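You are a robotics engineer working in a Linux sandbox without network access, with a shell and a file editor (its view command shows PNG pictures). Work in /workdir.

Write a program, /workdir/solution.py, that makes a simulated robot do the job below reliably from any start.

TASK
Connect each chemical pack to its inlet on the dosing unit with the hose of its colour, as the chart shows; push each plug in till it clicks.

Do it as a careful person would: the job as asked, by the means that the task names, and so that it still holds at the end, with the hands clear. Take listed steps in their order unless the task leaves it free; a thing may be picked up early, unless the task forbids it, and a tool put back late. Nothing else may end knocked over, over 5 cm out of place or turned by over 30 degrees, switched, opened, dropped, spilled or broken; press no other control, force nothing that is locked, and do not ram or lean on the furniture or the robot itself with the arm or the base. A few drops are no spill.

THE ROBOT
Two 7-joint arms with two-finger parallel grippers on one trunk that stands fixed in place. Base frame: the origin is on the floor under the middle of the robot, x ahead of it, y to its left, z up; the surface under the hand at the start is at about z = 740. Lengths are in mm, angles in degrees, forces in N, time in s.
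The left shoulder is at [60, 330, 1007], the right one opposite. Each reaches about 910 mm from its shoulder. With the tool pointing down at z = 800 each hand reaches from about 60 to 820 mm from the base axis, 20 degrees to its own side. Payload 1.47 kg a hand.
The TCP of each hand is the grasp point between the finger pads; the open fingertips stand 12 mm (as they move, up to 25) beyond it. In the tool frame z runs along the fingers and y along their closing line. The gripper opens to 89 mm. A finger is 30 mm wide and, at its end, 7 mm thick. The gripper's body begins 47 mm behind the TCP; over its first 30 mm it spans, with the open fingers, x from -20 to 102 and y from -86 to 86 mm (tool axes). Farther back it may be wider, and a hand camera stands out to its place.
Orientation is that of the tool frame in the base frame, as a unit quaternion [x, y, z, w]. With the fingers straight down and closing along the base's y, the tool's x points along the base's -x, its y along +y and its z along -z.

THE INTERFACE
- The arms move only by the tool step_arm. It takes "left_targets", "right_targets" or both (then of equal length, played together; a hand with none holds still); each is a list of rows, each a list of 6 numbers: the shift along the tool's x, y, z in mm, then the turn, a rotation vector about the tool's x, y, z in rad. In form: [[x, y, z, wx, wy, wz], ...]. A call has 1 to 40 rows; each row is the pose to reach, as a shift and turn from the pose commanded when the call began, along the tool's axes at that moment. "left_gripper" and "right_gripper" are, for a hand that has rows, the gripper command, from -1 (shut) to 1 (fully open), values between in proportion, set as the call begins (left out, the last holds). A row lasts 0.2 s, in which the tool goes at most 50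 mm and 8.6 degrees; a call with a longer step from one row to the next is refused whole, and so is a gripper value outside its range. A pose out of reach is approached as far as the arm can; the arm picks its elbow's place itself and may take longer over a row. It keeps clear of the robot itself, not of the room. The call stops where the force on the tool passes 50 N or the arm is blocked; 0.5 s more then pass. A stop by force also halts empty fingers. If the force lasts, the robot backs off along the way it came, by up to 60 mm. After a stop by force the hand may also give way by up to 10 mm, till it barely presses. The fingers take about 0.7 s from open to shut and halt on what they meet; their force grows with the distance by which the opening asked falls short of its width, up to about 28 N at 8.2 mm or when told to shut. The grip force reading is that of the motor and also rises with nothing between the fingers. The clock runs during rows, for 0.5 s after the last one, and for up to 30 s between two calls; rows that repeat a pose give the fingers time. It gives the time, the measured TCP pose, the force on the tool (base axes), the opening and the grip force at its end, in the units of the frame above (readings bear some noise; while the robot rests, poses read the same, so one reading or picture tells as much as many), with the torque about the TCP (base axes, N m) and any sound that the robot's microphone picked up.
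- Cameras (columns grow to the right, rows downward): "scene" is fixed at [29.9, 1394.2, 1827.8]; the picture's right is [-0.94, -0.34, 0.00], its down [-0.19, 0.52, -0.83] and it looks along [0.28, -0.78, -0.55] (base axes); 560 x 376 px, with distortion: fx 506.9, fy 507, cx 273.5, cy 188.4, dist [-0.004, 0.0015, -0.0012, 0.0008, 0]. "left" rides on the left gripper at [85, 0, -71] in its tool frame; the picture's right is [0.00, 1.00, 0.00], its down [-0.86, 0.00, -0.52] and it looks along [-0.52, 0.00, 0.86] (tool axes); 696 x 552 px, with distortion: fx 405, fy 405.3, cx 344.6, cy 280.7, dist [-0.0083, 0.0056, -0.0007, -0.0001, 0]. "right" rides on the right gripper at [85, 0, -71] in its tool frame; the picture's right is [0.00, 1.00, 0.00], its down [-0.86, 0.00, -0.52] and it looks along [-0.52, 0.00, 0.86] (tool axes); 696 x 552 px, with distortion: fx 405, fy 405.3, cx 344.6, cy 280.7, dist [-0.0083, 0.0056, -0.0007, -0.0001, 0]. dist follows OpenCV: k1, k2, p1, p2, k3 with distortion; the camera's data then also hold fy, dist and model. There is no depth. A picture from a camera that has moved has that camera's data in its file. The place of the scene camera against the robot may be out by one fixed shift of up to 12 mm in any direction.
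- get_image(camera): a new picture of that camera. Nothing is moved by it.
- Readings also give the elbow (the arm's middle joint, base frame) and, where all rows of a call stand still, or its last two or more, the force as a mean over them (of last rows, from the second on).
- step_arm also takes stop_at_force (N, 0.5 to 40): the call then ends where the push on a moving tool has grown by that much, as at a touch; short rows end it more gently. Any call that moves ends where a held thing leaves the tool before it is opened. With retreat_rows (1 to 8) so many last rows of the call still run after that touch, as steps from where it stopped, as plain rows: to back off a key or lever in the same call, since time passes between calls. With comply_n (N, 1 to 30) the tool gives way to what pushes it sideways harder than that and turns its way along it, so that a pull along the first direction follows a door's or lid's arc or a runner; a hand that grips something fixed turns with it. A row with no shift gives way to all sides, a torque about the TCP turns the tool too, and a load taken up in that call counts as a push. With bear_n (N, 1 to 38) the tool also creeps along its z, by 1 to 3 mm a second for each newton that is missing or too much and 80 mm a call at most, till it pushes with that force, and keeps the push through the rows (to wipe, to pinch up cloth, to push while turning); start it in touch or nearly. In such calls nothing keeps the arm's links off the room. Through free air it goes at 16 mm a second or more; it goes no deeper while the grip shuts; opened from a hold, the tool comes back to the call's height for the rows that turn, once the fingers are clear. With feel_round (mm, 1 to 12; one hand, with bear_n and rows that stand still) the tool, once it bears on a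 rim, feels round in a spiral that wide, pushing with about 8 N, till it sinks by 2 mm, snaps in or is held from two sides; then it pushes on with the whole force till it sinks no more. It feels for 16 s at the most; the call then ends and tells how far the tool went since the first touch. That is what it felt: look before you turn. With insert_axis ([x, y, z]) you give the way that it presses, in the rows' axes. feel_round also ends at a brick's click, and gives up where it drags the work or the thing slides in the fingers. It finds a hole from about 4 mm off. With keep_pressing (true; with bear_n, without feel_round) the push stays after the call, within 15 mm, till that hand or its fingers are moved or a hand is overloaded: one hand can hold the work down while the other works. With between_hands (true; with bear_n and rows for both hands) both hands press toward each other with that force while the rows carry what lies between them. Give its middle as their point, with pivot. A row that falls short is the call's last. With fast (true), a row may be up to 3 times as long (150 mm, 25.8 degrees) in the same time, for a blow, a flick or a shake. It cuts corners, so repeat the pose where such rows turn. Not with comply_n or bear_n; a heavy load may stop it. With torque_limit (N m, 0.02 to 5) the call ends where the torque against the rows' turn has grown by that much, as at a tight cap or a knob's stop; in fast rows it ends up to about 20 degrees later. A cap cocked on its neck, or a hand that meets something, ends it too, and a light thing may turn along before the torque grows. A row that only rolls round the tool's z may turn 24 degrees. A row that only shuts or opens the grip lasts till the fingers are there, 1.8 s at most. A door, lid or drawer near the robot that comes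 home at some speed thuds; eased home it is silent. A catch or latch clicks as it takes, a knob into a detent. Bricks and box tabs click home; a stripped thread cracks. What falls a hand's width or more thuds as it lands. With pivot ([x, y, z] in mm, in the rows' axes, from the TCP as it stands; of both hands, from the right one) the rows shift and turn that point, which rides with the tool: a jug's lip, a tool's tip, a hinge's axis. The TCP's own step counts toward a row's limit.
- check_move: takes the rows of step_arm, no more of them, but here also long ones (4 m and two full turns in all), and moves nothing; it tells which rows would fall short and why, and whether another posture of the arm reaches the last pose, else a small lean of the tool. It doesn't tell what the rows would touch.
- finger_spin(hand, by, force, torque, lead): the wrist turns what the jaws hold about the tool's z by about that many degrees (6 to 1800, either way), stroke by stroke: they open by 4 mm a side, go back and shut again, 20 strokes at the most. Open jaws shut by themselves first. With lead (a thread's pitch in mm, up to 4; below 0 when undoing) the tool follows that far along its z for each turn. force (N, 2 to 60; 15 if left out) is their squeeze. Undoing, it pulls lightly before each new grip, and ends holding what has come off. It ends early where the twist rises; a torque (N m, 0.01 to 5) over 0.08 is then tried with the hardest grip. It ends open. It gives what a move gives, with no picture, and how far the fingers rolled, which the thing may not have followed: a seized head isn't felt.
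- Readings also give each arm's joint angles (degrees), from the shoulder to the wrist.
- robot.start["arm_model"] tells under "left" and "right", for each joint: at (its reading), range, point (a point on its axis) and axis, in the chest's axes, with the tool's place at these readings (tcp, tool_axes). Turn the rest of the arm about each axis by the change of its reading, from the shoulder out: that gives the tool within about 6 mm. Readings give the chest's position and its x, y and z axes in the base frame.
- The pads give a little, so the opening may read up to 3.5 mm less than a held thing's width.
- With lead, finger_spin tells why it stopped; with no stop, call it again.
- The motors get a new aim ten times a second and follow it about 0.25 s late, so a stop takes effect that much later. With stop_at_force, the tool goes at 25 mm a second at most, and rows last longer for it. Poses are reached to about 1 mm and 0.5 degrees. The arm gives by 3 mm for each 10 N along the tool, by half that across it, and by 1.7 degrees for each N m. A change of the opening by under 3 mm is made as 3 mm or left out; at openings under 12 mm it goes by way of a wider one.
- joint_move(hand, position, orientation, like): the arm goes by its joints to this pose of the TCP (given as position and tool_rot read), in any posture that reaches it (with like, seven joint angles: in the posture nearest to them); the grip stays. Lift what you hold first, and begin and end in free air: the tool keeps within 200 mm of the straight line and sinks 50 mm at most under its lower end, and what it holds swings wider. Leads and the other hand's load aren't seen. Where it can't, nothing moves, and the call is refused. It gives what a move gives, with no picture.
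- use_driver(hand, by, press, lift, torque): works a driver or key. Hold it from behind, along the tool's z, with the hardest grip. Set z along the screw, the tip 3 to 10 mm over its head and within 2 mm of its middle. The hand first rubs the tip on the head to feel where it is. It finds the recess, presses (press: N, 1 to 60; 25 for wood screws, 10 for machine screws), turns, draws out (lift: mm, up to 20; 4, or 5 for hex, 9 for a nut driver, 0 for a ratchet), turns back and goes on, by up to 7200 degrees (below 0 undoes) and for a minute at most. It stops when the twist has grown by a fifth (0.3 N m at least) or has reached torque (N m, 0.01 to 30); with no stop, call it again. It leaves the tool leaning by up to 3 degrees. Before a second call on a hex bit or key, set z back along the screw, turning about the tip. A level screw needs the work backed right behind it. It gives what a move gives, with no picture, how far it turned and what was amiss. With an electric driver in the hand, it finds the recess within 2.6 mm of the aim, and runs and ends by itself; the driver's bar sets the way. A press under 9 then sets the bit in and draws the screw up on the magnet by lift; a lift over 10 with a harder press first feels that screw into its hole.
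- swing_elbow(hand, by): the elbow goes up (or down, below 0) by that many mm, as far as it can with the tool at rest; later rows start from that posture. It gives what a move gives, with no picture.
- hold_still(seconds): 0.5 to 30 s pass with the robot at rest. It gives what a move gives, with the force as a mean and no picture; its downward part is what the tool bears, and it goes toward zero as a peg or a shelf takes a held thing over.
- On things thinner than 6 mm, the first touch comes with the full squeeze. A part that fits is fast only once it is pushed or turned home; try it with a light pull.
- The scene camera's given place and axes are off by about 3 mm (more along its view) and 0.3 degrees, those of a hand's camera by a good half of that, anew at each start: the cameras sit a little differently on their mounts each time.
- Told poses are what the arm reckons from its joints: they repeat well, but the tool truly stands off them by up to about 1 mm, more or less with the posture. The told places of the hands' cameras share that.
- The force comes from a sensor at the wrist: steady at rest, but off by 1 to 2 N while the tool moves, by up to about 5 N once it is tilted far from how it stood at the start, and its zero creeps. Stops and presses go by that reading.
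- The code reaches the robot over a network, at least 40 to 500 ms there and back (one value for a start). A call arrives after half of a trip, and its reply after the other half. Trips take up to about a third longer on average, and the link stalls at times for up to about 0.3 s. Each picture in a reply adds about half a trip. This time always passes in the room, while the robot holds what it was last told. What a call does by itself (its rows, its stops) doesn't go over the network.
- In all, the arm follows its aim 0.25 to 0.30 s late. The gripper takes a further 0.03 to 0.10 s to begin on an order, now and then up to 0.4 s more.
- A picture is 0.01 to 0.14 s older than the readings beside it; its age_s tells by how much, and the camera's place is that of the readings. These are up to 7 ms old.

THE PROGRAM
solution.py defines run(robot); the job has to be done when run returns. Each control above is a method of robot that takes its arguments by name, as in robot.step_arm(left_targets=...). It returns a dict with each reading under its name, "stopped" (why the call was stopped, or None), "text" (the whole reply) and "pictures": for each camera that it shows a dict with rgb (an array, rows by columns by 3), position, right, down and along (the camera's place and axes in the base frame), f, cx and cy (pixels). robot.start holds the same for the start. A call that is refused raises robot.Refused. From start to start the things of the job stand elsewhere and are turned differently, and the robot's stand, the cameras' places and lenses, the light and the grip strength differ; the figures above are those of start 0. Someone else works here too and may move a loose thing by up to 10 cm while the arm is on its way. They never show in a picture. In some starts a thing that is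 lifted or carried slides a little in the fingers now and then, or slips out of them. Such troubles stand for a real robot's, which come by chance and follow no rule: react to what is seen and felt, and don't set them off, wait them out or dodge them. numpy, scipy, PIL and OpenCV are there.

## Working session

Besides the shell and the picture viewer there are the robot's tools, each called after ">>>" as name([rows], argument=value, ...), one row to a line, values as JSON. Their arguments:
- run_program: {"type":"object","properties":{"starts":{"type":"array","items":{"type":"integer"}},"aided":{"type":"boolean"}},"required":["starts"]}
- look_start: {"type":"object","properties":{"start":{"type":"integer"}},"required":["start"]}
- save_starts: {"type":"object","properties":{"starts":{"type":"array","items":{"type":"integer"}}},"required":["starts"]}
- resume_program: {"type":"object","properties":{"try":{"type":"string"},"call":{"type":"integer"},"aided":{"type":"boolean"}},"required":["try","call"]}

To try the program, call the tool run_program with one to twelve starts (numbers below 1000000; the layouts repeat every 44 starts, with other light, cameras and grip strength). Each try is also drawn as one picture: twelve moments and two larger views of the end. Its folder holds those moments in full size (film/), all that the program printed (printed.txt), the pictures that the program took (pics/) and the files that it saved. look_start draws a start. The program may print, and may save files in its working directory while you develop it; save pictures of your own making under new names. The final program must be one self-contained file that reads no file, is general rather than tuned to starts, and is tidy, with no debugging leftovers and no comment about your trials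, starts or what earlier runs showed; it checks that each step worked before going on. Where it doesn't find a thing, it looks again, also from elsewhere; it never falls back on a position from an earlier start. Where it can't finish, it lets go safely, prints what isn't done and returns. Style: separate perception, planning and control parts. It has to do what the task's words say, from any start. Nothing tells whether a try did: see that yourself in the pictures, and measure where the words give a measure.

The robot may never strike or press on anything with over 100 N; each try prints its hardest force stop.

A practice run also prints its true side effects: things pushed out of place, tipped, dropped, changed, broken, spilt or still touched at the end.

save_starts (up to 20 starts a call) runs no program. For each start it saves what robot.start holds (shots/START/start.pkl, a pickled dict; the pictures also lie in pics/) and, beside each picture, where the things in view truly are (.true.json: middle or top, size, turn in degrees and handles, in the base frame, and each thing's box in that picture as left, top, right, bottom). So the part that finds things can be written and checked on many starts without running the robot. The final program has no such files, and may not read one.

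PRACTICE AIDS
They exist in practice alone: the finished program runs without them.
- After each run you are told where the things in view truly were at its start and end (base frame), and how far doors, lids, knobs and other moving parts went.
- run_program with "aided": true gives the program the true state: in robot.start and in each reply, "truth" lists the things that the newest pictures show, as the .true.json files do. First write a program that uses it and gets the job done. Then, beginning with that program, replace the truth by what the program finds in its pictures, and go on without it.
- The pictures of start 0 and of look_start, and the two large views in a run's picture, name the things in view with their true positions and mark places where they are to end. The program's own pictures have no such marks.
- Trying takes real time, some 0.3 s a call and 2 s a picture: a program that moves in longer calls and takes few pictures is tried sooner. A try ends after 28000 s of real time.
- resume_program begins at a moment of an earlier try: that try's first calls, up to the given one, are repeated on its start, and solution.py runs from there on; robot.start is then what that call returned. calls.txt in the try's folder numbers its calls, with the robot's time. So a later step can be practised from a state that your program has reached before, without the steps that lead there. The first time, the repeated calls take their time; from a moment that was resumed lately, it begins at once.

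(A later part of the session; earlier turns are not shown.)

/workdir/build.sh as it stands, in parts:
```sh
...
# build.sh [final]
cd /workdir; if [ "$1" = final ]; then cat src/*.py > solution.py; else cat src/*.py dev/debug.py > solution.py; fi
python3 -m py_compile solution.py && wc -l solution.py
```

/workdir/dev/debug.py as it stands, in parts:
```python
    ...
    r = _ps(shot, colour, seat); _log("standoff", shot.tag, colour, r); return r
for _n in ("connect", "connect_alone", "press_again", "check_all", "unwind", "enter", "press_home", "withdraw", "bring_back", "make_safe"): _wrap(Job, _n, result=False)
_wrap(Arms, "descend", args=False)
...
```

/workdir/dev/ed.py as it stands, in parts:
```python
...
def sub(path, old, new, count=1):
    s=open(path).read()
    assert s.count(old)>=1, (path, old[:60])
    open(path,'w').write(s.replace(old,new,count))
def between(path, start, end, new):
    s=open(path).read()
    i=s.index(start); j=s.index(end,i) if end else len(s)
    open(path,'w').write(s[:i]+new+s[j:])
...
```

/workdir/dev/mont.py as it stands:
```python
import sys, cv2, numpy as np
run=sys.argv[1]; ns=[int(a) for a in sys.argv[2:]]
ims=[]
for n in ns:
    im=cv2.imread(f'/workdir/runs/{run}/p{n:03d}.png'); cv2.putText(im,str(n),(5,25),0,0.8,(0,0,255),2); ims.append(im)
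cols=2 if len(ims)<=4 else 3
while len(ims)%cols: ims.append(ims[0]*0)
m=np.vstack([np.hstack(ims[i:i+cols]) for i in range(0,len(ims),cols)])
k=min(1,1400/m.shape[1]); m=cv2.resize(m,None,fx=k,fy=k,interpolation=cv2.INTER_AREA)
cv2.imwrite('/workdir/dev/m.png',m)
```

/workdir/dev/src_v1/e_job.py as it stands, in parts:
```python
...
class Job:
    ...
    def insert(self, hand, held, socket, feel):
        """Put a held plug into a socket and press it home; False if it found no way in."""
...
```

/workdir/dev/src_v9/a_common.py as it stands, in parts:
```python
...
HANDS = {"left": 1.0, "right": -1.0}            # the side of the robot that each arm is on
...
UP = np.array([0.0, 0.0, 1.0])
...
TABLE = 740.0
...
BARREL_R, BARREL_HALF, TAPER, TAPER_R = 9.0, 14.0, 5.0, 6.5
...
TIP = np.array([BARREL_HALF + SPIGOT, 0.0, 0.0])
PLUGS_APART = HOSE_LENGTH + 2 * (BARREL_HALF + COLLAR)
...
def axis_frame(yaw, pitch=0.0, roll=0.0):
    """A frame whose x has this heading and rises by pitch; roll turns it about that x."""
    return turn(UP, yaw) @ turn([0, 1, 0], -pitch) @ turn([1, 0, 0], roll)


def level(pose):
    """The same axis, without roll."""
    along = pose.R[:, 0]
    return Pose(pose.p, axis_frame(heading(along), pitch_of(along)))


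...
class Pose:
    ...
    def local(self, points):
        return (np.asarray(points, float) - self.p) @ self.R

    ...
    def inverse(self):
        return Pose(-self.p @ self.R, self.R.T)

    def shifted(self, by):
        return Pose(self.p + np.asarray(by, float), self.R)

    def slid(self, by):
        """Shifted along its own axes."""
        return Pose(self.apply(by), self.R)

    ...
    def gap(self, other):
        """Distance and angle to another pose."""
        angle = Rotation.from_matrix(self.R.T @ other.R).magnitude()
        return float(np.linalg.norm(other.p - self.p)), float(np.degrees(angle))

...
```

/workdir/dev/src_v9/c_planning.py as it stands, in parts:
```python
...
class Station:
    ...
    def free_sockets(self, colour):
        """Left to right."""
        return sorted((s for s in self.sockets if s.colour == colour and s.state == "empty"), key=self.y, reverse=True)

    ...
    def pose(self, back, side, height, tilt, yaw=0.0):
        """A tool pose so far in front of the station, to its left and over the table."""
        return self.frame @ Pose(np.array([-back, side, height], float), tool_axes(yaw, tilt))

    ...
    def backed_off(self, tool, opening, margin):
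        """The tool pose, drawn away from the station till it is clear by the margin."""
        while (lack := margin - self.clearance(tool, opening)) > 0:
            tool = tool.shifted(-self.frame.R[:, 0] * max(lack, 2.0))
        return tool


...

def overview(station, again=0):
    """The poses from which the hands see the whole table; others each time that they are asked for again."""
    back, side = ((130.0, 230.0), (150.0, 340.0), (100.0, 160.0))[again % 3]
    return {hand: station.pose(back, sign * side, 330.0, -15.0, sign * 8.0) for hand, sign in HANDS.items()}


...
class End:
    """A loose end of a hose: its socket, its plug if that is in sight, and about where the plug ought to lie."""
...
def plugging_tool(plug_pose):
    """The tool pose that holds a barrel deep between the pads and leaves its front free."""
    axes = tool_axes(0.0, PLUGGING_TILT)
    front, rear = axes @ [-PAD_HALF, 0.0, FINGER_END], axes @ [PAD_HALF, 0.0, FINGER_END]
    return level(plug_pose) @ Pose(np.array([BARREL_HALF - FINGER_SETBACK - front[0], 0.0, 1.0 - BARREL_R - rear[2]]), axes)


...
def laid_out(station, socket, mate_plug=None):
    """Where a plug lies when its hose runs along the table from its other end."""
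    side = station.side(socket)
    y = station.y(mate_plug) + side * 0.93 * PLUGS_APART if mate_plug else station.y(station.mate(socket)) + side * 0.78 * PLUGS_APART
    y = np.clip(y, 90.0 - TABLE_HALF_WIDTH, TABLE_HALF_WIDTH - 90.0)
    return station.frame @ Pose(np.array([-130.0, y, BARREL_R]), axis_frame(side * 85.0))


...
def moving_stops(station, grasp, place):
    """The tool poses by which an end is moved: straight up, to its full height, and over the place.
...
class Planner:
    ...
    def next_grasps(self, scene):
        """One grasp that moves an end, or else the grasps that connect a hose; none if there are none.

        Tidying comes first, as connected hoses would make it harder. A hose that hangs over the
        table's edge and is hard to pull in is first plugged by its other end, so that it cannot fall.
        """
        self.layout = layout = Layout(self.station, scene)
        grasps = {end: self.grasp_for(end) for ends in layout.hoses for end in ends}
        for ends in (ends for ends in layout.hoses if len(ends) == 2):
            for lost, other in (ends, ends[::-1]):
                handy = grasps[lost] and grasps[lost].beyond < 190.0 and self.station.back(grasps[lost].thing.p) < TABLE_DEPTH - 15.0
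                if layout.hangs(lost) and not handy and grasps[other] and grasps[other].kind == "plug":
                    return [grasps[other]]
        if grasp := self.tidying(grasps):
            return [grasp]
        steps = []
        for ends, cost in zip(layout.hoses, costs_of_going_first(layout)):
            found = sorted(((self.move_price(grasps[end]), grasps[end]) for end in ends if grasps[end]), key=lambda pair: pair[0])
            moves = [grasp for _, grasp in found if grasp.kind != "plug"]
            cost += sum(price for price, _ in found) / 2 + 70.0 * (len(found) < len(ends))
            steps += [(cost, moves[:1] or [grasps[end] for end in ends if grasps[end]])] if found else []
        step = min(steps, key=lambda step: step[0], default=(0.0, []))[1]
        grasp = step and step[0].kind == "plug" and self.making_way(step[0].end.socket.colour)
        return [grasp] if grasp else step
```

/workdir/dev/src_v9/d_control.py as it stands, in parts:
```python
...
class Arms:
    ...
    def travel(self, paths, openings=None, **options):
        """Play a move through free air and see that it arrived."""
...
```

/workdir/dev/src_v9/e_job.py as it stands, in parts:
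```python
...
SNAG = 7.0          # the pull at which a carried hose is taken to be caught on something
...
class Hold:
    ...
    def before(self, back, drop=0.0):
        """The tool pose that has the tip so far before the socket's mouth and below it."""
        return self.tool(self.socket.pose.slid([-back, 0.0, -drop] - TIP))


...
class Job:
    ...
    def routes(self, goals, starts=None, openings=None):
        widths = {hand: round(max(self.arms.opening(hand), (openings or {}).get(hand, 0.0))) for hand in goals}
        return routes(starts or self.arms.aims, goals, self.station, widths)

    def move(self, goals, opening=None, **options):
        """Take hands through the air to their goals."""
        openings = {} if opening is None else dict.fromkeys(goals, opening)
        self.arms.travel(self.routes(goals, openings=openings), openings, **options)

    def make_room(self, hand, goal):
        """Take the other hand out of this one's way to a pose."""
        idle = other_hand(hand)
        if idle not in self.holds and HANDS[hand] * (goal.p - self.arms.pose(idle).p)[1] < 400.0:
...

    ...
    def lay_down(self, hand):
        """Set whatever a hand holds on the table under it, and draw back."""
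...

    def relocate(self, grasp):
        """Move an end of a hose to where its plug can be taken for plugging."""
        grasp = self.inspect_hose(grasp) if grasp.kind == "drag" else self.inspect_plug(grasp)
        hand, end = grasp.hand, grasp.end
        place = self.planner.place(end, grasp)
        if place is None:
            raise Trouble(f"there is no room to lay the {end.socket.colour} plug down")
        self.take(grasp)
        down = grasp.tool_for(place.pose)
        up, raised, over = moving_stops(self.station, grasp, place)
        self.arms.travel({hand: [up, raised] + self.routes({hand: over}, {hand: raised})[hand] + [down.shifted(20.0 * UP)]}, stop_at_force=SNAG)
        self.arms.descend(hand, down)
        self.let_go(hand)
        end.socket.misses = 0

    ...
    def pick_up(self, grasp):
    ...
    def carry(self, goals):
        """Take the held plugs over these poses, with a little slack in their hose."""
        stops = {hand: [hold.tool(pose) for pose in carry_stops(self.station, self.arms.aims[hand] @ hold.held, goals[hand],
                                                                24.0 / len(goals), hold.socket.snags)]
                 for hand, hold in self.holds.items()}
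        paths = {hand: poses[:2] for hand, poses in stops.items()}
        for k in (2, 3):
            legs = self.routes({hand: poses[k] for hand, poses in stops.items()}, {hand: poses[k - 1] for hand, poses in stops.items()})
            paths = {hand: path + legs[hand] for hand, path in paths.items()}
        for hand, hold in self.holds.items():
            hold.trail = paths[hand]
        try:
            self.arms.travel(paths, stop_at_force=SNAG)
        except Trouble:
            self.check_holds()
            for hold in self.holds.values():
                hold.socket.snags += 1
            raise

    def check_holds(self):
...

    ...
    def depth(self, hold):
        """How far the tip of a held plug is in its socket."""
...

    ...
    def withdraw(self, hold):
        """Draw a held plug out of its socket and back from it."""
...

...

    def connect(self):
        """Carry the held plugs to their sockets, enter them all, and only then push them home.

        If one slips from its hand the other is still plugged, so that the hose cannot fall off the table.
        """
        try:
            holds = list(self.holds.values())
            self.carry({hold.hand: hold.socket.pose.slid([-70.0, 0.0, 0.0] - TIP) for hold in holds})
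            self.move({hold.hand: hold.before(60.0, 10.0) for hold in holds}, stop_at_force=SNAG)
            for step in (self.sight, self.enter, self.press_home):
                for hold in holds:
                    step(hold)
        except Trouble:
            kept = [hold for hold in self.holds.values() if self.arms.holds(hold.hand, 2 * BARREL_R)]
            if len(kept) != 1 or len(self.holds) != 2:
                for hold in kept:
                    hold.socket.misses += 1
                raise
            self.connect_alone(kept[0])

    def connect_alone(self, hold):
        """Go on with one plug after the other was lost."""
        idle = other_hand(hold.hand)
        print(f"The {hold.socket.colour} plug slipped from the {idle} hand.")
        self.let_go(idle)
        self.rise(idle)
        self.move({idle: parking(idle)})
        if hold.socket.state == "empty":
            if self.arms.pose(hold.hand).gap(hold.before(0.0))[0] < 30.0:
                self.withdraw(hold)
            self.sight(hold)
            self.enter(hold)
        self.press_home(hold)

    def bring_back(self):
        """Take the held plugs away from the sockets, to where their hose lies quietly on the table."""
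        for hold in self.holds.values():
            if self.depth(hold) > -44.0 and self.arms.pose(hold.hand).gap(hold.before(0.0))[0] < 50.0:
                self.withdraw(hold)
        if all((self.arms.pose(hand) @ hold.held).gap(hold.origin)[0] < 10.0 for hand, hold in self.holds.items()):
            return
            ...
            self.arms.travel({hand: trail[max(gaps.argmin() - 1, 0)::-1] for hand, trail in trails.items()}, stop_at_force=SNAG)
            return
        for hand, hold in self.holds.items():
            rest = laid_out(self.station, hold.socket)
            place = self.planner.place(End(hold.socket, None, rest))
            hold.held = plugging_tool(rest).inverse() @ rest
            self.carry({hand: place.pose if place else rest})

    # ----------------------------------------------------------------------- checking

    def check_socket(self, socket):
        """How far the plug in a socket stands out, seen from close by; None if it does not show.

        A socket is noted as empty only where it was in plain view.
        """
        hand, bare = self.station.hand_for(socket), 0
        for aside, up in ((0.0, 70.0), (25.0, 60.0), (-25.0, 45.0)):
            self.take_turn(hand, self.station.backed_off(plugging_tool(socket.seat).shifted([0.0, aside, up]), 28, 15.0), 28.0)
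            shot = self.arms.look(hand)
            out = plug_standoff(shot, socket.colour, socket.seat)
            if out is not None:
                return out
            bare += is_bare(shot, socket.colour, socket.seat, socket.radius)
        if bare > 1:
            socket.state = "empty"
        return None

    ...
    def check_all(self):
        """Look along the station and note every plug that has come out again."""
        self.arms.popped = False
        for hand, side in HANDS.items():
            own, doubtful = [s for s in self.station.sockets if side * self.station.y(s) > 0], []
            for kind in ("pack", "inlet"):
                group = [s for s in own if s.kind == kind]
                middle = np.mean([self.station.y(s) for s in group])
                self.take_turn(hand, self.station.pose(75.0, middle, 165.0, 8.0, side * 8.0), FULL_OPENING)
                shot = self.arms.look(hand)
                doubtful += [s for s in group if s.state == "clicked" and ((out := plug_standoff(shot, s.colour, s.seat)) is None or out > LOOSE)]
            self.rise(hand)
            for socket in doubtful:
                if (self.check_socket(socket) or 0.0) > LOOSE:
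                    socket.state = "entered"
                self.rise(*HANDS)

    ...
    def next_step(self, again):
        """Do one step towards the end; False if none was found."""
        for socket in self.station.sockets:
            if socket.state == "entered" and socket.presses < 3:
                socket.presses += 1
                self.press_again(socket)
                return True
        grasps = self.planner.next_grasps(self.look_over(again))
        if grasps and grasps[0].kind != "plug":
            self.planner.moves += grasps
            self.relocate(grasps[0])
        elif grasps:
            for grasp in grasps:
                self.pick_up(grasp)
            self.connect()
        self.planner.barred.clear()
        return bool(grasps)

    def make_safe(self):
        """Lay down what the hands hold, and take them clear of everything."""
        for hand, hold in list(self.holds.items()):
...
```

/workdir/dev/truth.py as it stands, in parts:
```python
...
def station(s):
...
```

View /workdir/dev/m.png

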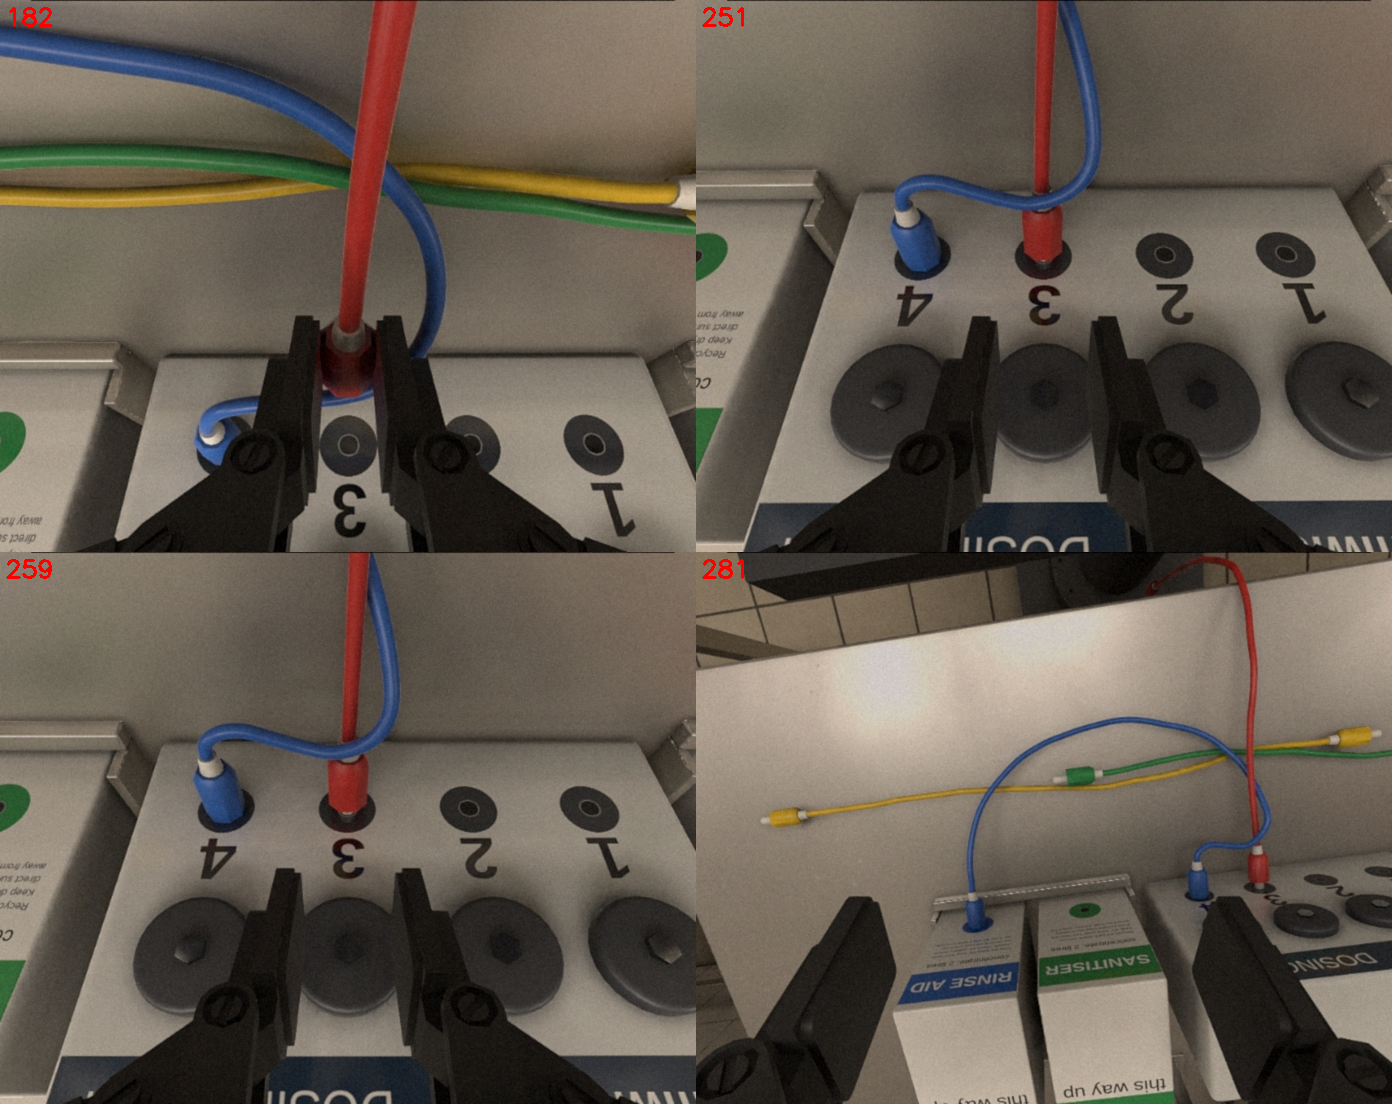

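```bash
cd /workdir && cat > dev/tl.sh <<'EOF'
#!/bin/bash
awk -v a=${2:-0} -v b=${3:-99999} '{n=substr($1,2)+0; if(n>=a&&n<=b) print}' /workdir/runs/$1/log.txt | grep -v "^#[0-9]*    \. [lr] \|fit table\|held \|hole \|descend\|standoff\|place \|order \|tangle\|< push\|> enter\|> press_home\|inspect_plug\|make_safe\|camera_error\|find_packs\|read_chart\|unwind" | sed 's/Grasp//g; s/\.[0-9]\([ |)]\)/\1/g; s/< look_over Scene//; s/< next_grasps//' | cut -c1-${4:-150}
EOF
chmod +x dev/tl.sh; dev/tl.sh 024_start98 0 330; grep -n "DROP" -A12 runs/024_start98/log.txt | head -14 | sed 's/ J .*t[0-9]*\/[0-9]*//' | cut -c1-150
```

```text
#24 (r:533,197/78 g:491,271/97 y:401,-240/-95 g:524,-306/-88 b:319,-218/-98 r:404,-369/-101 y:455,338/85 b:402,356/82)
#24  ((shift green left P(491 271 767|96 0 0) c0 b0))
#41 (r:531,196/75 g:481,242/90 y:401,-240/-95 g:526,-332/-94 b:319,-218/-99 r:404,-369/-100 y:455,337/84 b:402,355/82)
#41  ((shift green right P(515 -331 771|-93 -0 25) c3 b0))
#59 (r:532,196/75 g:481,230/95 y:401,-240/-95 g:470,-348/-94 b:319,-218/-98 r:404,-369/-101 y:455,337/84 b:402,355/82)
#59  ((drag red left P(473 13 765|73 -0 0) c18 b192))
#62 < inspect_hose (drag red left P(468 -6 765|74 -0 0) c19 b212)
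#75 (r:496,171/66 g:481,231/92 y:401,-240/-95 g:470,-349/-94 b:319,-218/-98 r:409,-396/-94 y:455,337/84 b:402,356/82)
#75  ((shift yellow right P(401 -240 772|-94 -0 0) c1 b0))
#92 (r:496,171/66 g:481,231/92 g:470,-348/-94 b:319,-218/-98 y:373,-104/-96 r:404,-395/-94 y:474,465/82 b:402,356/82)
#92  ((plug blue left P(399 343 770|82 25 -0) c0 b0), (plug blue right P(320 -204 770|-97 26 -0) c0 b0))
#108 > connect ()
#109 DROP right 0.39 P(335 -239 941|-63 26 0)
#110 HEARD thud
#111 TROUBLE a move through the air was stopped
#111 TROUBLE the blue plug slipped from the right hand
#111 > connect_alone (Hold(left blue-inlet@[560 -130 789.7]:empty P(-2 -0 24|-0 -25 0)))
#140 (r:496,171/66 g:481,231/92 g:470,-348/-94 r:404,-396/-93 y:374,-105/-96 y:474,465/83)
#140  ((drag blue right P(305 -107 765|-171 -0 0) c24 b338))
#144 < inspect_hose (drag blue right P(302 -115 765|179 -0 0) c24 b334)
#159 (r:496,171/66 g:481,231/93 g:470,-348/-94 y:374,-104/-96 r:404,-396/-95 y:474,465/83)
#159  ((drag blue right P(287 -129 765|-155 -0 0) c26 b321))
#163 < inspect_hose (drag blue right P(305 -141 765|178 -0 0) c24 b333)
#166 TROUBLE the fingers came down on something
#173 (r:496,171/66 g:481,230/92 g:470,-349/-94 r:404,-396/-95 y:374,-105/-97 y:474,464/83)
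#173  ((drag blue right P(308 -124 765|-158 -0 0) c23 b342))
#177 < inspect_hose (drag blue right P(320 -142 765|-178 -0 0) c25 b346)
#182 TROUBLE a move through the air was stopped
#190 (r:496,171/66 g:481,231/92 g:470,-348/-94 r:404,-396/-95 y:374,-105/-97 y:474,465/83)
#190  ((drag blue right P(286 -137 765|-146 -0 0) c26 b320))
#194 < inspect_hose (drag blue right P(307 -144 765|-166 -0 0) c24 b334)
#199 TROUBLE a move through the air was stopped
#206 (r:496,171/66 g:482,230/92 g:470,-349/-94 y:374,-106/-97 r:404,-396/-95 y:475,465/82)
#206  ((drag blue right P(285 -129 765|-135 -0 0) c26 b319))
#210 < inspect_hose (drag blue right P(306 -141 765|-173 -0 0) c24 b326)
#213 TROUBLE the fingers came down on something
#220 (r:496,171/66 g:481,231/92 g:470,-348/-94 r:404,-395/-95 y:374,-104/-96 y:474,465/83)
#220  ((drag blue right P(282 -133 767|-138 0 7) c28 b318))
#224 < inspect_hose (drag blue right P(306 -145 765|-170 -0 0) c23 b328)
#227 TROUBLE the fingers came down on something
#234 (r:496,171/66 g:482,231/92 g:470,-349/-94 r:404,-396/-95 y:375,-105/-96 y:475,465/82)
#234  ((drag blue right P(276 -151 765|-136 -0 0) c28 b310))
#238 < inspect_hose (drag blue right P(305 -151 765|-164 -0 0) c23 b331)
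#243 TROUBLE a move through the air was stopped
#248 HEARD pop
#248 > check_all ()
#257 HEARD thud
#259 HEARD thud, thud
#268 < check_socket None
#272 (r:496,170/68 g:481,230/92 g:470,-348/-95 r:362,-392/-107 y:373,-105/-96 y:474,464/82)
#272  ((plug yellow left P(472 451 770|82 25 0) c0 b0), (plug yellow right P(374 -92 770|-95 26 0) c0 b0))
#288 > connect ()
#291 TROUBLE the left arm fell short
#291 > bring_back ()
#308 (r:496,170/68 g:481,230/92 g:470,-349/-94 y:373,-102/-96 r:362,-392/-107 y:474,467/83)
#308  ((plug yellow left P(472 454 770|82 26 0) c0 b0), (plug yellow right P(374 -89 770|-96 26 0) c0 b0))
#324 > connect ()
#326 DROP right 0.90 P(424 -23 871|-7 26 0)
#327 HEARD thud
#328 TROUBLE a move through the air was stopped
#328 TROUBLE the yellow plug slipped from the right hand
#328 > connect_alone (Hold(left yellow-pack@[559 274 789.8]:empty P(-1 0 24|-0 -26 0)))
156:#109 DROP right 0.39 P(335.1 -239.3 941.4|-63.8 26.2 0.1)
157-#110    . r 3 P(335.2 -239.2 941.4|-63.8 26.2 0.1) F [0.2 -0.2 0.5] o39.6  thud
158-#110 HEARD thud
159-#111    . r 3 P(335.2 -239.2 941.4|-63.8 26.2 0.1) F [0.2 -0.3 0.4] o0.0  
160-#111 TROUBLE a move through the air was stopped
161-#111 TROUBLE the blue plug slipped from the right hand
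162-#111 > connect_alone (Hold(left blue-inlet@[560.0 -130.7 789.7]:empty P(-2.7 -0.0 24.9|-0.0 -25.8 0.0)))
163-#112    . r 3 P(335.2 -239.2 941.4|-63.8 26.2 0.1) F [0.3 -0.2 0.5] o27.9  
164-#113    . r 6 P(323.6 -215.2 995.2|-63.8 26.2 0.1) F [0.2 -0.2 0.4] o27.9  
165-#114    . r 1 P(323.4 -215.3 1029.9|-63.8 26.0 0.1) F [0.3 -0.1 0.4] o27.9  
166-#115    . r 7 P(329.6 -420.2 1099.7|-39.9 0.1 0.3) F [-0.1 -0.1 -0.2] o27.9  
167-#116    . l 11 P(458.6 -130.7 800.9|0.0 25.9 0.1) F [0.1 0.7 0.7] o17.6  
168-#117 held 117 blue P(-0.1 0.0 -0.2|0.0 -3.5 0.0)
--
```

```bash
cd /workdir && awk '{n=substr($1,2)+0; if(n>=145&&n<=156 || n>=178&&n<=186 || n>=239&&n<=248) print}' runs/024_start98/log.txt | sed 's/ J .*t[0-9]*\/[0-9]*//' | cut -c1-135; ls runs/024_start98 | grep -E "p(1[3-9]|2[0-4])" | tr '\n' ' '; python3 dev/mont.py 024_start98 140 159 190 234
```

```text
#145    . r 3 P(303.5 -116.2 825.7|179.0 -0.0 0.1) F [0.1 0.4 0.0] o18.5  
#146    . r 11 P(302.8 -115.8 773.9|179.0 -0.1 0.1) F [0.2 0.0 0.3] o18.5  
#147    . r 6 P(302.9 -116.0 766.1|179.0 -0.1 0.1) F [0.1 0.0 0.3] o18.5  
#147 < descend 0.00
#148    . r 3 P(302.8 -115.9 766.1|179.0 -0.1 0.1) F [0.0 0.1 0.4] o4.8  
#149    . r 20 P(455.7 -177.1 966.0|-112.2 -0.0 -0.3) F [0.0 0.0 -0.6] o4.8  
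#150    . r 11 P(403.8 -245.3 792.5|-85.1 -0.0 -0.2) F [-0.1 0.0 0.4] o4.8  
#151    . r 3 P(404.5 -245.3 780.5|-85.1 -0.0 -0.2) F [-0.1 -0.1 0.7] o4.8  
#152    . r 6 P(404.2 -245.4 772.4|-85.1 -0.0 -0.2) F [-0.2 0.0 0.3] o4.8  
#152 < descend 0.00
#153    . r 3 P(404.0 -245.4 772.4|-85.1 -0.0 -0.2) F [-0.4 0.2 0.0] o27.9  
#154    . r 5 P(404.3 -244.9 832.8|-85.1 0.1 0.1) F [0.1 0.6 -0.3] o27.9  
#155    . r 6 P(403.7 -245.6 1030.0|-85.1 -0.1 0.1) F [0.2 0.3 -0.1] o27.9  
#155 > unwind (right)
#156    . r 0 P(349.5 -229.7 1120.2|0.2 0.1 -0.1) F [0.2 0.2 0.1] o27.9  
#178    . r 4 P(321.2 -142.7 825.6|-178.1 0.0 0.1) F [-0.1 0.3 0.0] o18.5  
#179    . r 11 P(320.6 -143.0 774.0|-178.1 0.0 0.2) F [0.0 0.1 0.1] o18.5  
#180    . r 6 P(320.4 -142.7 766.6|-178.1 0.0 0.1) F [0.1 0.4 0.2] o18.5  
#180 < descend 0.00
#181    . r 3 P(320.5 -142.6 766.7|-178.1 0.0 0.1) F [0.4 0.4 0.1] o4.4  
#182    . r 20 P(456.0 -133.8 951.9|-178.1 0.2 0.2) F [1.1 0.0 -5.7] o4.4 stopped in row 7 (right hand): the force on the tool changed 
#182 TROUBLE a move through the air was stopped
#182 > make_safe ()
#183    . r 20 P(455.2 -133.5 920.1|-178.2 0.0 0.1) F [-0.3 0.2 0.4] o4.4 stopped in row 9 (right hand): the force on the tool changed 
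#183 < descend 152.48
#184    . r 3 P(456.6 -133.0 920.4|-178.2 0.0 0.1) F [0.0 0.2 0.3] o28.4  
#185    . r 5 P(455.3 -136.1 968.5|-178.5 1.5 0.6) F [4.6 -1.0 -21.2] o27.9  
#186    . r 2 P(454.5 -134.1 1042.3|-178.2 -0.0 -0.2) F [0.1 0.3 0.2] o28.4  
#186 > unwind (right)
#239    . r 6 P(304.8 -151.1 825.8|-164.1 0.1 -0.1) F [-0.2 0.3 0.1] o18.5  
#240    . r 11 P(304.9 -151.1 774.2|-164.1 0.1 -0.1) F [0.2 0.8 1.2] o18.7  
#241    . r 6 P(306.3 -150.4 765.7|-164.1 0.1 -0.1) F [0.1 0.2 0.2] o18.5  
#241 < descend 0.00
#242    . r 3 P(305.4 -151.5 765.7|-164.7 0.1 -0.1) F [-0.2 0.4 0.1] o4.4  
#243    . r 20 P(457.5 -131.2 973.7|-164.3 0.3 0.2) F [0.3 0.0 -5.2] o4.4 stopped in row 7 (right hand): the force on the tool changed 
#243 TROUBLE a move through the air was stopped
#243 > make_safe ()
#244    . r 20 P(456.5 -131.0 876.8|-164.3 0.1 0.2) F [-0.5 0.3 0.8] o4.4  
#245    . r 21 P(457.3 -131.4 852.6|-164.3 0.1 0.2) F [-5.6 -1.1 2.3] o4.4 stopped in row 8 (right hand): the force on the tool changed
#245 < descend 84.98
#246    . r 3 P(457.8 -131.5 853.2|-164.3 0.0 0.2) F [-0.3 0.3 0.4] o28.4  
#247    . r 6 P(458.2 -131.3 912.2|-164.3 0.0 0.2) F [-0.2 0.2 -0.6] o28.4  
#248    . r 4 P(457.6 -131.2 1030.1|-164.3 0.0 0.2) F [0.0 0.5 -0.6] o28.4  pop
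#248 HEARD pop
#248 > check_all ()
p139.png p140.png p144.png p158.png p159.png p163.png p172.png p173.png p177.png p189.png p190.png p194.png p205.png p206.png p210.png p219.png p220.png p224.png p233.png p234.png p238.png 
```

View /workdir/dev/m.png

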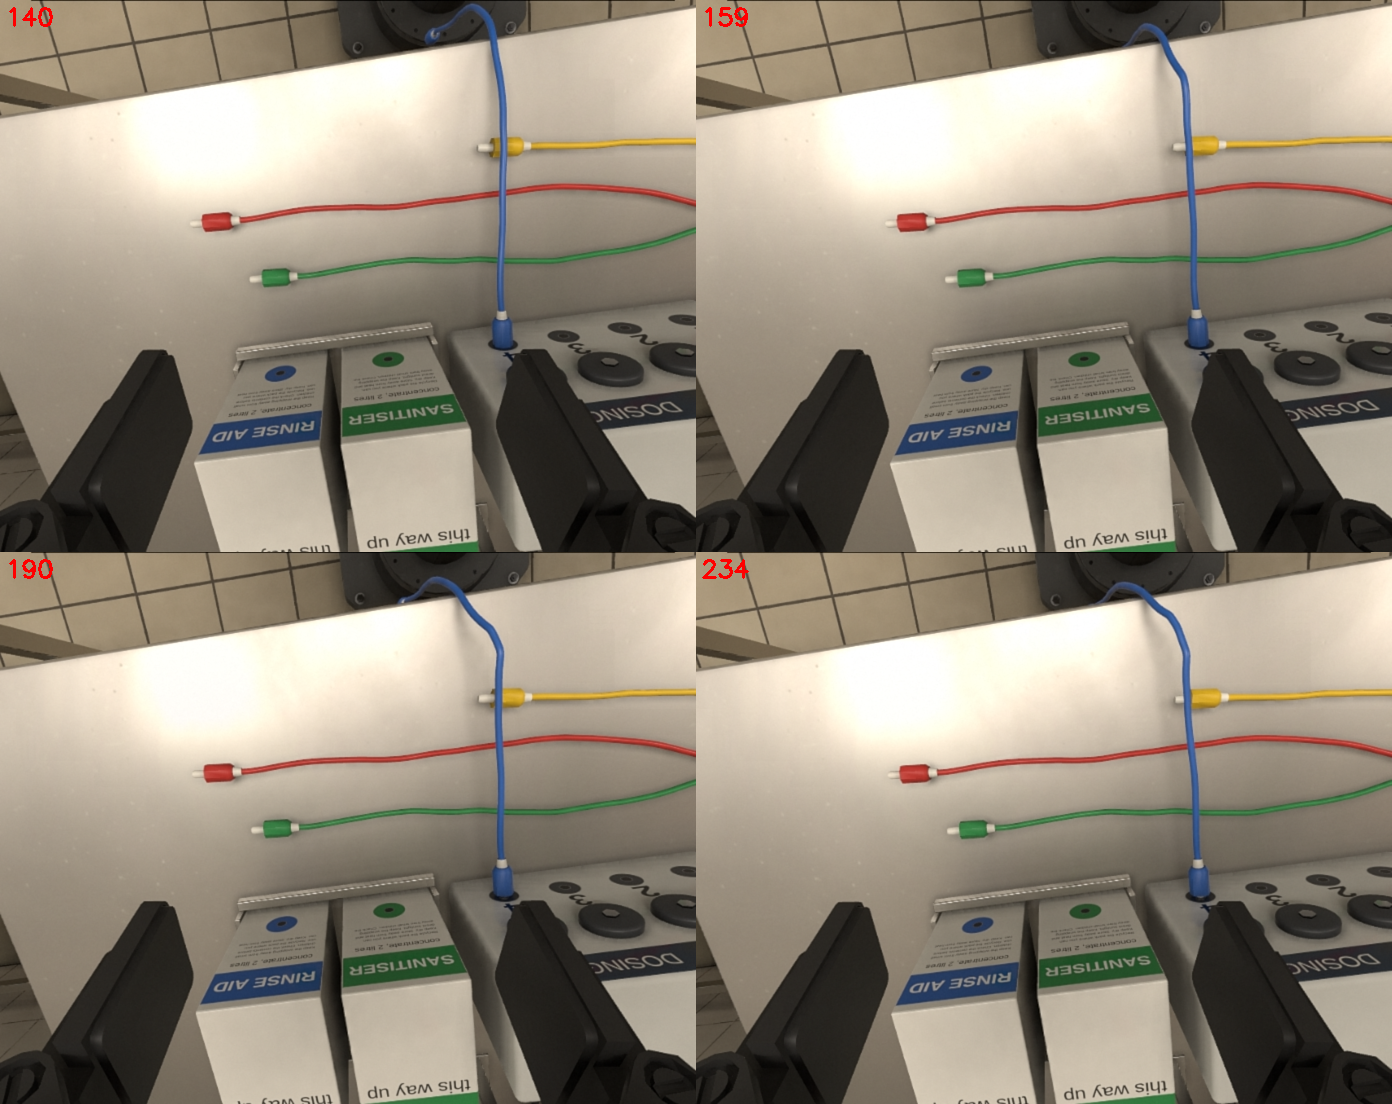

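```bash
cd /workdir && dev/tl.sh 024_start88 200 900 130 | grep -v inspect_hose | cut -c1-120 | awk 'NR<=75'
```

```text
#232 (g:529,-236/-91 g:519,343/95 y:514,-28/-96 y:446,542/103)
#232  ((shift yellow right P(509 -36 768|-96 -0 10) c3 b0))
#240 TROUBLE the fingers came down on something
#246 (g:529,-236/-92 g:519,342/95 y:514,-29/-96 y:446,541/103)
#246  ((shift yellow right P(513 -37 772|-96 -0 0) c4 b0))
#265 (g:529,-236/-92 g:518,343/95 y:419,-44/-110 y:454,524/99)
#265  ((plug yellow left P(455 511 770|98 26 0) c0 b0), (plug yellow right P(422 -31 770|-110 26 0) c0 b0))
#281 > connect ()
#282 DROP right 0.67 P(433 11 910|-30 25 -0)
#283 HEARD thud
#284 TROUBLE a move through the air was stopped
#284 TROUBLE the yellow plug slipped from the right hand
#284 > connect_alone (Hold(left yellow-pack@[608 324 790.0]:empty P(-1 -0 24|-0 -25 0)))
#311 (g:529,-236/-92 g:518,343/94)
#311  ((drag yellow left P(353 335 765|1 -0 0) c23 b338))
#328 (g:529,-236/-92 g:518,343/94)
#328  ((drag yellow left P(349 308 765|22 -0 0) c23 b334))
#335 TROUBLE a move through the air was stopped
#344 (g:529,-236/-92 g:519,343/94)
#344  ((drag yellow left P(327 300 765|34 -0 0) c28 b311))
#360 (g:529,-236/-93 g:519,343/94)
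#360  ((drag yellow left P(353 280 765|32 -0 0) c23 b334))
#376 (g:529,-236/-93 g:519,343/94)
#376  ((drag yellow left P(326 296 765|60 -0 0) c28 b310))
#391 (g:529,-236/-92 g:518,343/94)
#391  ((drag yellow left P(321 270 765|68 -0 0) c29 b301))
#406 (g:529,-236/-92 g:519,343/93)
#406  ((drag yellow left P(324 270 767|64 0 7) c31 b302))
#421 (g:529,-236/-93 g:518,342/93)
#421  ((drag yellow left P(324 293 765|68 -0 0) c29 b307))
#436 (g:529,-236/-93 g:519,343/95)
#436  ((drag yellow left P(330 300 767|59 -0 7) c29 b312))
#451 (g:529,-236/-92 g:518,343/95)
#451  ((drag yellow left P(333 314 767|58 0 -7) c28 b321))
#466 (g:529,-236/-92 g:519,343/94)
#466  ((drag yellow left P(327 293 767|66 -0 7) c30 b309))
#481 (g:529,-236/-92 g:518,343/95)
#481  ((drag yellow left P(321 296 767|66 -0 -7) c30 b308))
#496 (g:529,-236/-92 g:519,343/95)
#496  ((shift green left P(517 351 772|95 -0 0) c4 b0))
#502 TROUBLE the fingers came down on something
#509 (g:529,-235/-93 g:526,345/92)
#509  ((shift green left P(525 354 772|91 -0 0) c4 b0))
#526 (g:533,-178/-89 g:522,401/92)
#526  ((drag yellow left P(333 320 765|66 -0 0) c26 b319))
#541 (g:533,-178/-89 g:522,401/92)
#541  ((drag yellow left P(333 316 765|59 -0 0) c26 b319))
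#556 (g:533,-178/-89 g:522,401/92)
#556  ((drag yellow left P(319 280 767|67 -0 -7) c31 b303))
#571 (g:533,-178/-89 g:522,400/92)
#571  ((drag yellow left P(321 281 765|66 -0 0) c29 b303))
#586 (g:533,-178/-89 g:522,401/92)
#586  ((drag yellow left P(324 278 767|66 -0 7) c31 b304))
#601 (g:533,-178/-89 g:522,401/92)
#601  ((drag yellow left P(331 299 767|64 0 7) c29 b313))
#616 (g:533,-178/-89 g:522,401/92)
#616  ((drag yellow left P(332 315 765|59 -0 0) c27 b318))
#631 (g:533,-178/-89 g:522,401/92)
#631  ((drag yellow left P(328 300 765|65 -0 0) c28 b312))
#646 (g:533,-178/-89 g:523,401/92)
#646  ((drag yellow left P(336 312 767|59 -0 7) c28 b319))
#661 (g:533,-178/-89 g:522,401/92)
#661  ((drag yellow left P(328 317 767|60 -0 -7) c29 b316))
#676 (g:533,-178/-89 g:522,401/92)
#676  ((drag yellow left P(319 278 767|67 -0 -7) c31 b303))
#691 (g:532,-178/-89 g:523,401/92)
#691  ((drag yellow left P(321 281 765|67 -0 0) c29 b303))
#706 (g:532,-178/-89 g:523,401/92)
#706  ((drag yellow left P(323 278 767|67 -0 7) c31 b303))
#721 (g:533,-178/-89 g:522,401/92)
#721  ((plug green left P(522 387 770|91 26 0) c0 b0), (plug green right P(532 -165 770|-89 26 0) c0 b0))
#737 > connect ()
#738 DROP right 0.79 P(442 -185 900|-19 26 0)
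#739 HEARD thud
#740 TROUBLE a move through the air was stopped
```

```bash
cd /workdir && python3 - <<'EOF'
import sys; sys.path.insert(0,'dev')
from ed import *
sub(C,'''def overview(station, again=0):
''','''def laying_stops(station, side, place):
    """The poses of a plug by which its hose is held up till it dangles, and then laid along the table up to a place."""
    x, y, _ = station.frame.local(place.p)
    ys = np.interp([0.0, 0.07, 0.25, 0.63], [0.0, 1.0], [-side * 130.0, y])
    stops = zip(ys, PLUGS_APART + np.array([55.0, 0.0, -35.0, -265.0]), (-25.0, -10.0, 20.0, 70.0), (54.0, 54.0, 45.0, 20.0))
    return [station.frame @ Pose(np.array([x, y, height]), axis_frame(side * yaw, pitch))
            for y, height, yaw, pitch in stops] + [place.shifted(45.0 * UP)]


def overview(station, again=0):
''')
sub(C,'''        Tidying comes first, as connected hoses would make it harder. A hose that hangs over the
        table's edge and is hard to pull in is first plugged by its other end, so that it cannot fall.
''','''        Tidying comes first, as connected hoses would make it harder. A hose that hangs over the
        table's edge and is hard to pull in is taken by its other plug alone, to be laid out anew.
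''')
sub(E,'''    def move(self, goals, opening=None, **options):
''','''    def routes_through(self, stops):
        """For each hand, the waypoints from the first of its stops through the others."""
        paths = {hand: poses[:1] for hand, poses in stops.items()}
        for starts, goals in itertools.pairwise(dict(zip(stops, poses)) for poses in zip(*stops.values())):
            paths = {hand: paths[hand] + leg for hand, leg in self.routes(goals, starts).items()}
        return paths

    def retrace(self, trails):
        """Go back along the waypoints by which the hands came; a pull that lets up must not stop them."""
        gaps = np.sum([[pose.gap(self.arms.pose(hand))[0] for pose in trail] for hand, trail in trails.items()], axis=0)
        self.arms.travel({hand: trail[max(gaps.argmin() - 1, 0)::-1] for hand, trail in trails.items()}, stop_at_force=2 * SNAG)

    def move(self, goals, opening=None, **options):
''')
sub(E,'''        up, raised, over = moving_stops(self.station, grasp, place)
        self.arms.travel({hand: [up, raised] + self.routes({hand: over}, {hand: raised})[hand] + [down.shifted(20.0 * UP)]}, stop_at_force=SNAG)
''','''        up, *stops = moving_stops(self.station, grasp, place)
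        path = [up] + self.routes_through({hand: stops})[hand] + [down.shifted(20.0 * UP)]
        try:
            self.arms.travel({hand: path}, stop_at_force=SNAG)
        except Trouble:
            if self.arms.holds(hand, grasp.width):
                self.retrace({hand: path})
            raise
''')
sub(E,'''        paths = {hand: poses[:2] for hand, poses in stops.items()}
        for k in (2, 3):
            legs = self.routes({hand: poses[k] for hand, poses in stops.items()}, {hand: poses[k - 1] for hand, poses in stops.items()})
            paths = {hand: path + legs[hand] for hand, path in paths.items()}
        for hand, hold in self.holds.items():
            hold.trail = paths[hand]
''','''        paths = self.routes_through({hand: poses[1:] for hand, poses in stops.items()})
        for hand, hold in self.holds.items():
            hold.trail = paths[hand] = stops[hand][:1] + paths[hand]
''')
between(E,'''    def connect(self):
''','''    # ----------------------------------------------------------------------- checking
''','''    def connect(self):
        """Carry the held plugs to their sockets, enter them all, and only then push them home."""
        holds = list(self.holds.values())
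        try:
            self.carry({hold.hand: hold.socket.pose.slid([-70.0, 0.0, 0.0] - TIP) for hold in holds})
            self.move({hold.hand: hold.before(60.0, 10.0) for hold in holds}, stop_at_force=SNAG)
            for step in (self.sight, self.enter, self.press_home):
                for hold in holds:
                    step(hold)
        except Trouble:
            self.check_holds()
            for hold in self.holds.values():
                hold.socket.misses += 1
            raise

    def lay_out(self, hold):
        """Lift a loose hose by one plug till it dangles, and draw it along the table, so that no end hangs over the edge."""
        hand, side = hold.hand, HANDS[hold.hand]
        rest = self.station.frame @ Pose(np.array([-165.0, side * 470.0, BARREL_R]), axis_frame(side * 85.0))
        place = self.planner.place(End(hold.socket, None, rest))
        stops = [plugging_tool(level(pose)) for pose in ()]
        held = plugging_tool(rest).inverse() @ rest
        stops = [pose @ held.inverse() for pose in laying_stops(self.station, side, place.pose if place else rest)]
        self.make_room(hand, stops[0])
        tool = self.arms.aims[hand]
        raised = self.station.backed_off(Pose(np.r_[tool.p[:2], max(tool.p[2], TABLE + 180.0)], tool.R), 18, 10.0)
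        self.arms.travel(self.routes_through({hand: [tool, raised] + stops}), stop_at_force=SNAG)

    def bring_back(self):
        """Take the held plugs away from the sockets, to where their hose lies quietly on the table."""
        holds = list(self.holds.values())
        for hold in holds:
            if self.depth(hold) > -44.0 and self.arms.pose(hold.hand).gap(hold.before(0.0))[0] < 50.0:
                self.withdraw(hold)
        away = max((self.arms.pose(hold.hand) @ hold.held).gap(hold.origin)[0] for hold in holds)
        if away < 10.0:
            return
        if away > 60.0 and len(holds) < len(self.station.free_sockets(holds[0].socket.colour)):
            self.lay_out(holds[0])
        elif all(hold.trail for hold in holds):
            self.retrace({hold.hand: hold.trail for hold in holds})
        else:
            for hold in holds:
                rest = laid_out(self.station, hold.socket)
                place = self.planner.place(End(hold.socket, None, rest))
                hold.held = plugging_tool(rest).inverse() @ rest
                self.carry({hold.hand: place.pose if place else rest})

''')
sub(E,'''        stops = [plugging_tool(level(pose)) for pose in ()]
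''','')
sub(E,'''            for grasp in grasps:
                self.pick_up(grasp)
            self.connect()
''','''            for grasp in grasps:
                self.pick_up(grasp)
            if len(grasps) == len(self.station.free_sockets(grasps[0].end.socket.colour)):
                self.connect()
            else:
                self.lay_out(self.holds[grasps[0].hand])
                self.lay_down(grasps[0].hand)
''')
sub(E,'''        if bare > 1:
            socket.state = "empty"
''','''        if bare > 1:
            socket.state, socket.presses = "empty", 0
''')
sub(E,'''if s.state == "clicked" and ((out''','''if s.state != "empty" and ((out''')
sub('dev/debug.py','"connect_alone"','"lay_out", "retrace"')
EOF
grep -n "def make_safe" -A18 src/e_job.py; python3 --version; ./build.sh; cat dev/resume.sh; grep -n "#28[0-2] \|#26[0-5] " runs/024_start88/log.txt | cut -c1-80 | head; cut -d' ' -f1 runs/024_start88/states.txt | tr '\n' ' '
```

```text
506:    def make_safe(self):
507-        """Lay down what the hands hold, and take them clear of everything."""
508-        for hand, hold in list(self.holds.items()):
509-            if hold.socket.state == "clicked" or not self.arms.holds(hand, 2 * BARREL_R):
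510-                with suppress(Trouble):
511-                    self.let_go(hand)
512-        with suppress(Trouble):
513-            self.rise(*(hand for hand in HANDS if self.holds and hand not in self.holds))
514-            if self.holds:
515-                self.bring_back()
516-        for hand in HANDS:
517-            with suppress(Trouble):
518-                self.lay_down(hand)
519-        self.holds.clear()
520-        with suppress(Trouble):
521-            self.rise(*HANDS)
522-
523-    def stand_back(self):
524-        self.make_safe()
Python 3.13.15
2290 solution.py
#!/bin/bash
# resume.sh RUN n : build with the state saved at call n
cd /workdir; ./build.sh >/dev/null
l=$(grep "^$2 " runs/$1/states.txt | tail -1); [ -z "$l" ] && { cut -d' ' -f1 runs/$1/states.txt | xargs; exit; }
echo "RESUME = ${l#* }" >> solution.py; echo -e "$3" >> solution.py; grep -E "^ *$2\b" runs/$1/calls.txt | cut -c1-100
378:#260    . r 6 P(416.3 -52.9 832.3|-112.8 -0.0 0.0) F [0.3 -0.5 -0.1] o27.6 J
379:#261    . r 6 P(415.0 -52.8 1030.0|-112.8 -0.1 -0.1) F [0.2 -0.4 -0.3] o27.6
380:#262    . l 20 P(468.5 252.0 1071.0|9.1 -14.3 0.1) F [0.1 0.1 0.3] o88.7 J 1
381:#262    . r 20 P(474.9 -207.7 1068.5|-10.9 -14.2 0.0) F [0.2 -0.3 -0.2] o88.
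382:#263    . l 2 P(479.0 240.2 1070.8|8.1 -14.9 -0.1) F [0.0 -0.2 0.1] o88.7 J 
383:#263    . r 2 P(480.1 -220.7 1070.0|-8.3 -15.1 -0.4) F [0.3 -0.2 -0.2] o88.3
384:#265 < look_over Scene(g:529,-236/-92 g:518,343/95 y:419,-44/-110 y:454,524/
385:#265 tangle 
386:#265 order y4 g4
387:#265 < next_grasps (Grasp(plug yellow left P(455.7 511.7 770.4|98.9 26.4 0.0
21 37 54 71 88 148 167 228 243 260 307 323 340 356 372 387 402 417 432 447 462 477 492 505 522 537 552 567 582 597 612 627 642 657 672 687 702 717 765 773 788 805 823 831 847 
```

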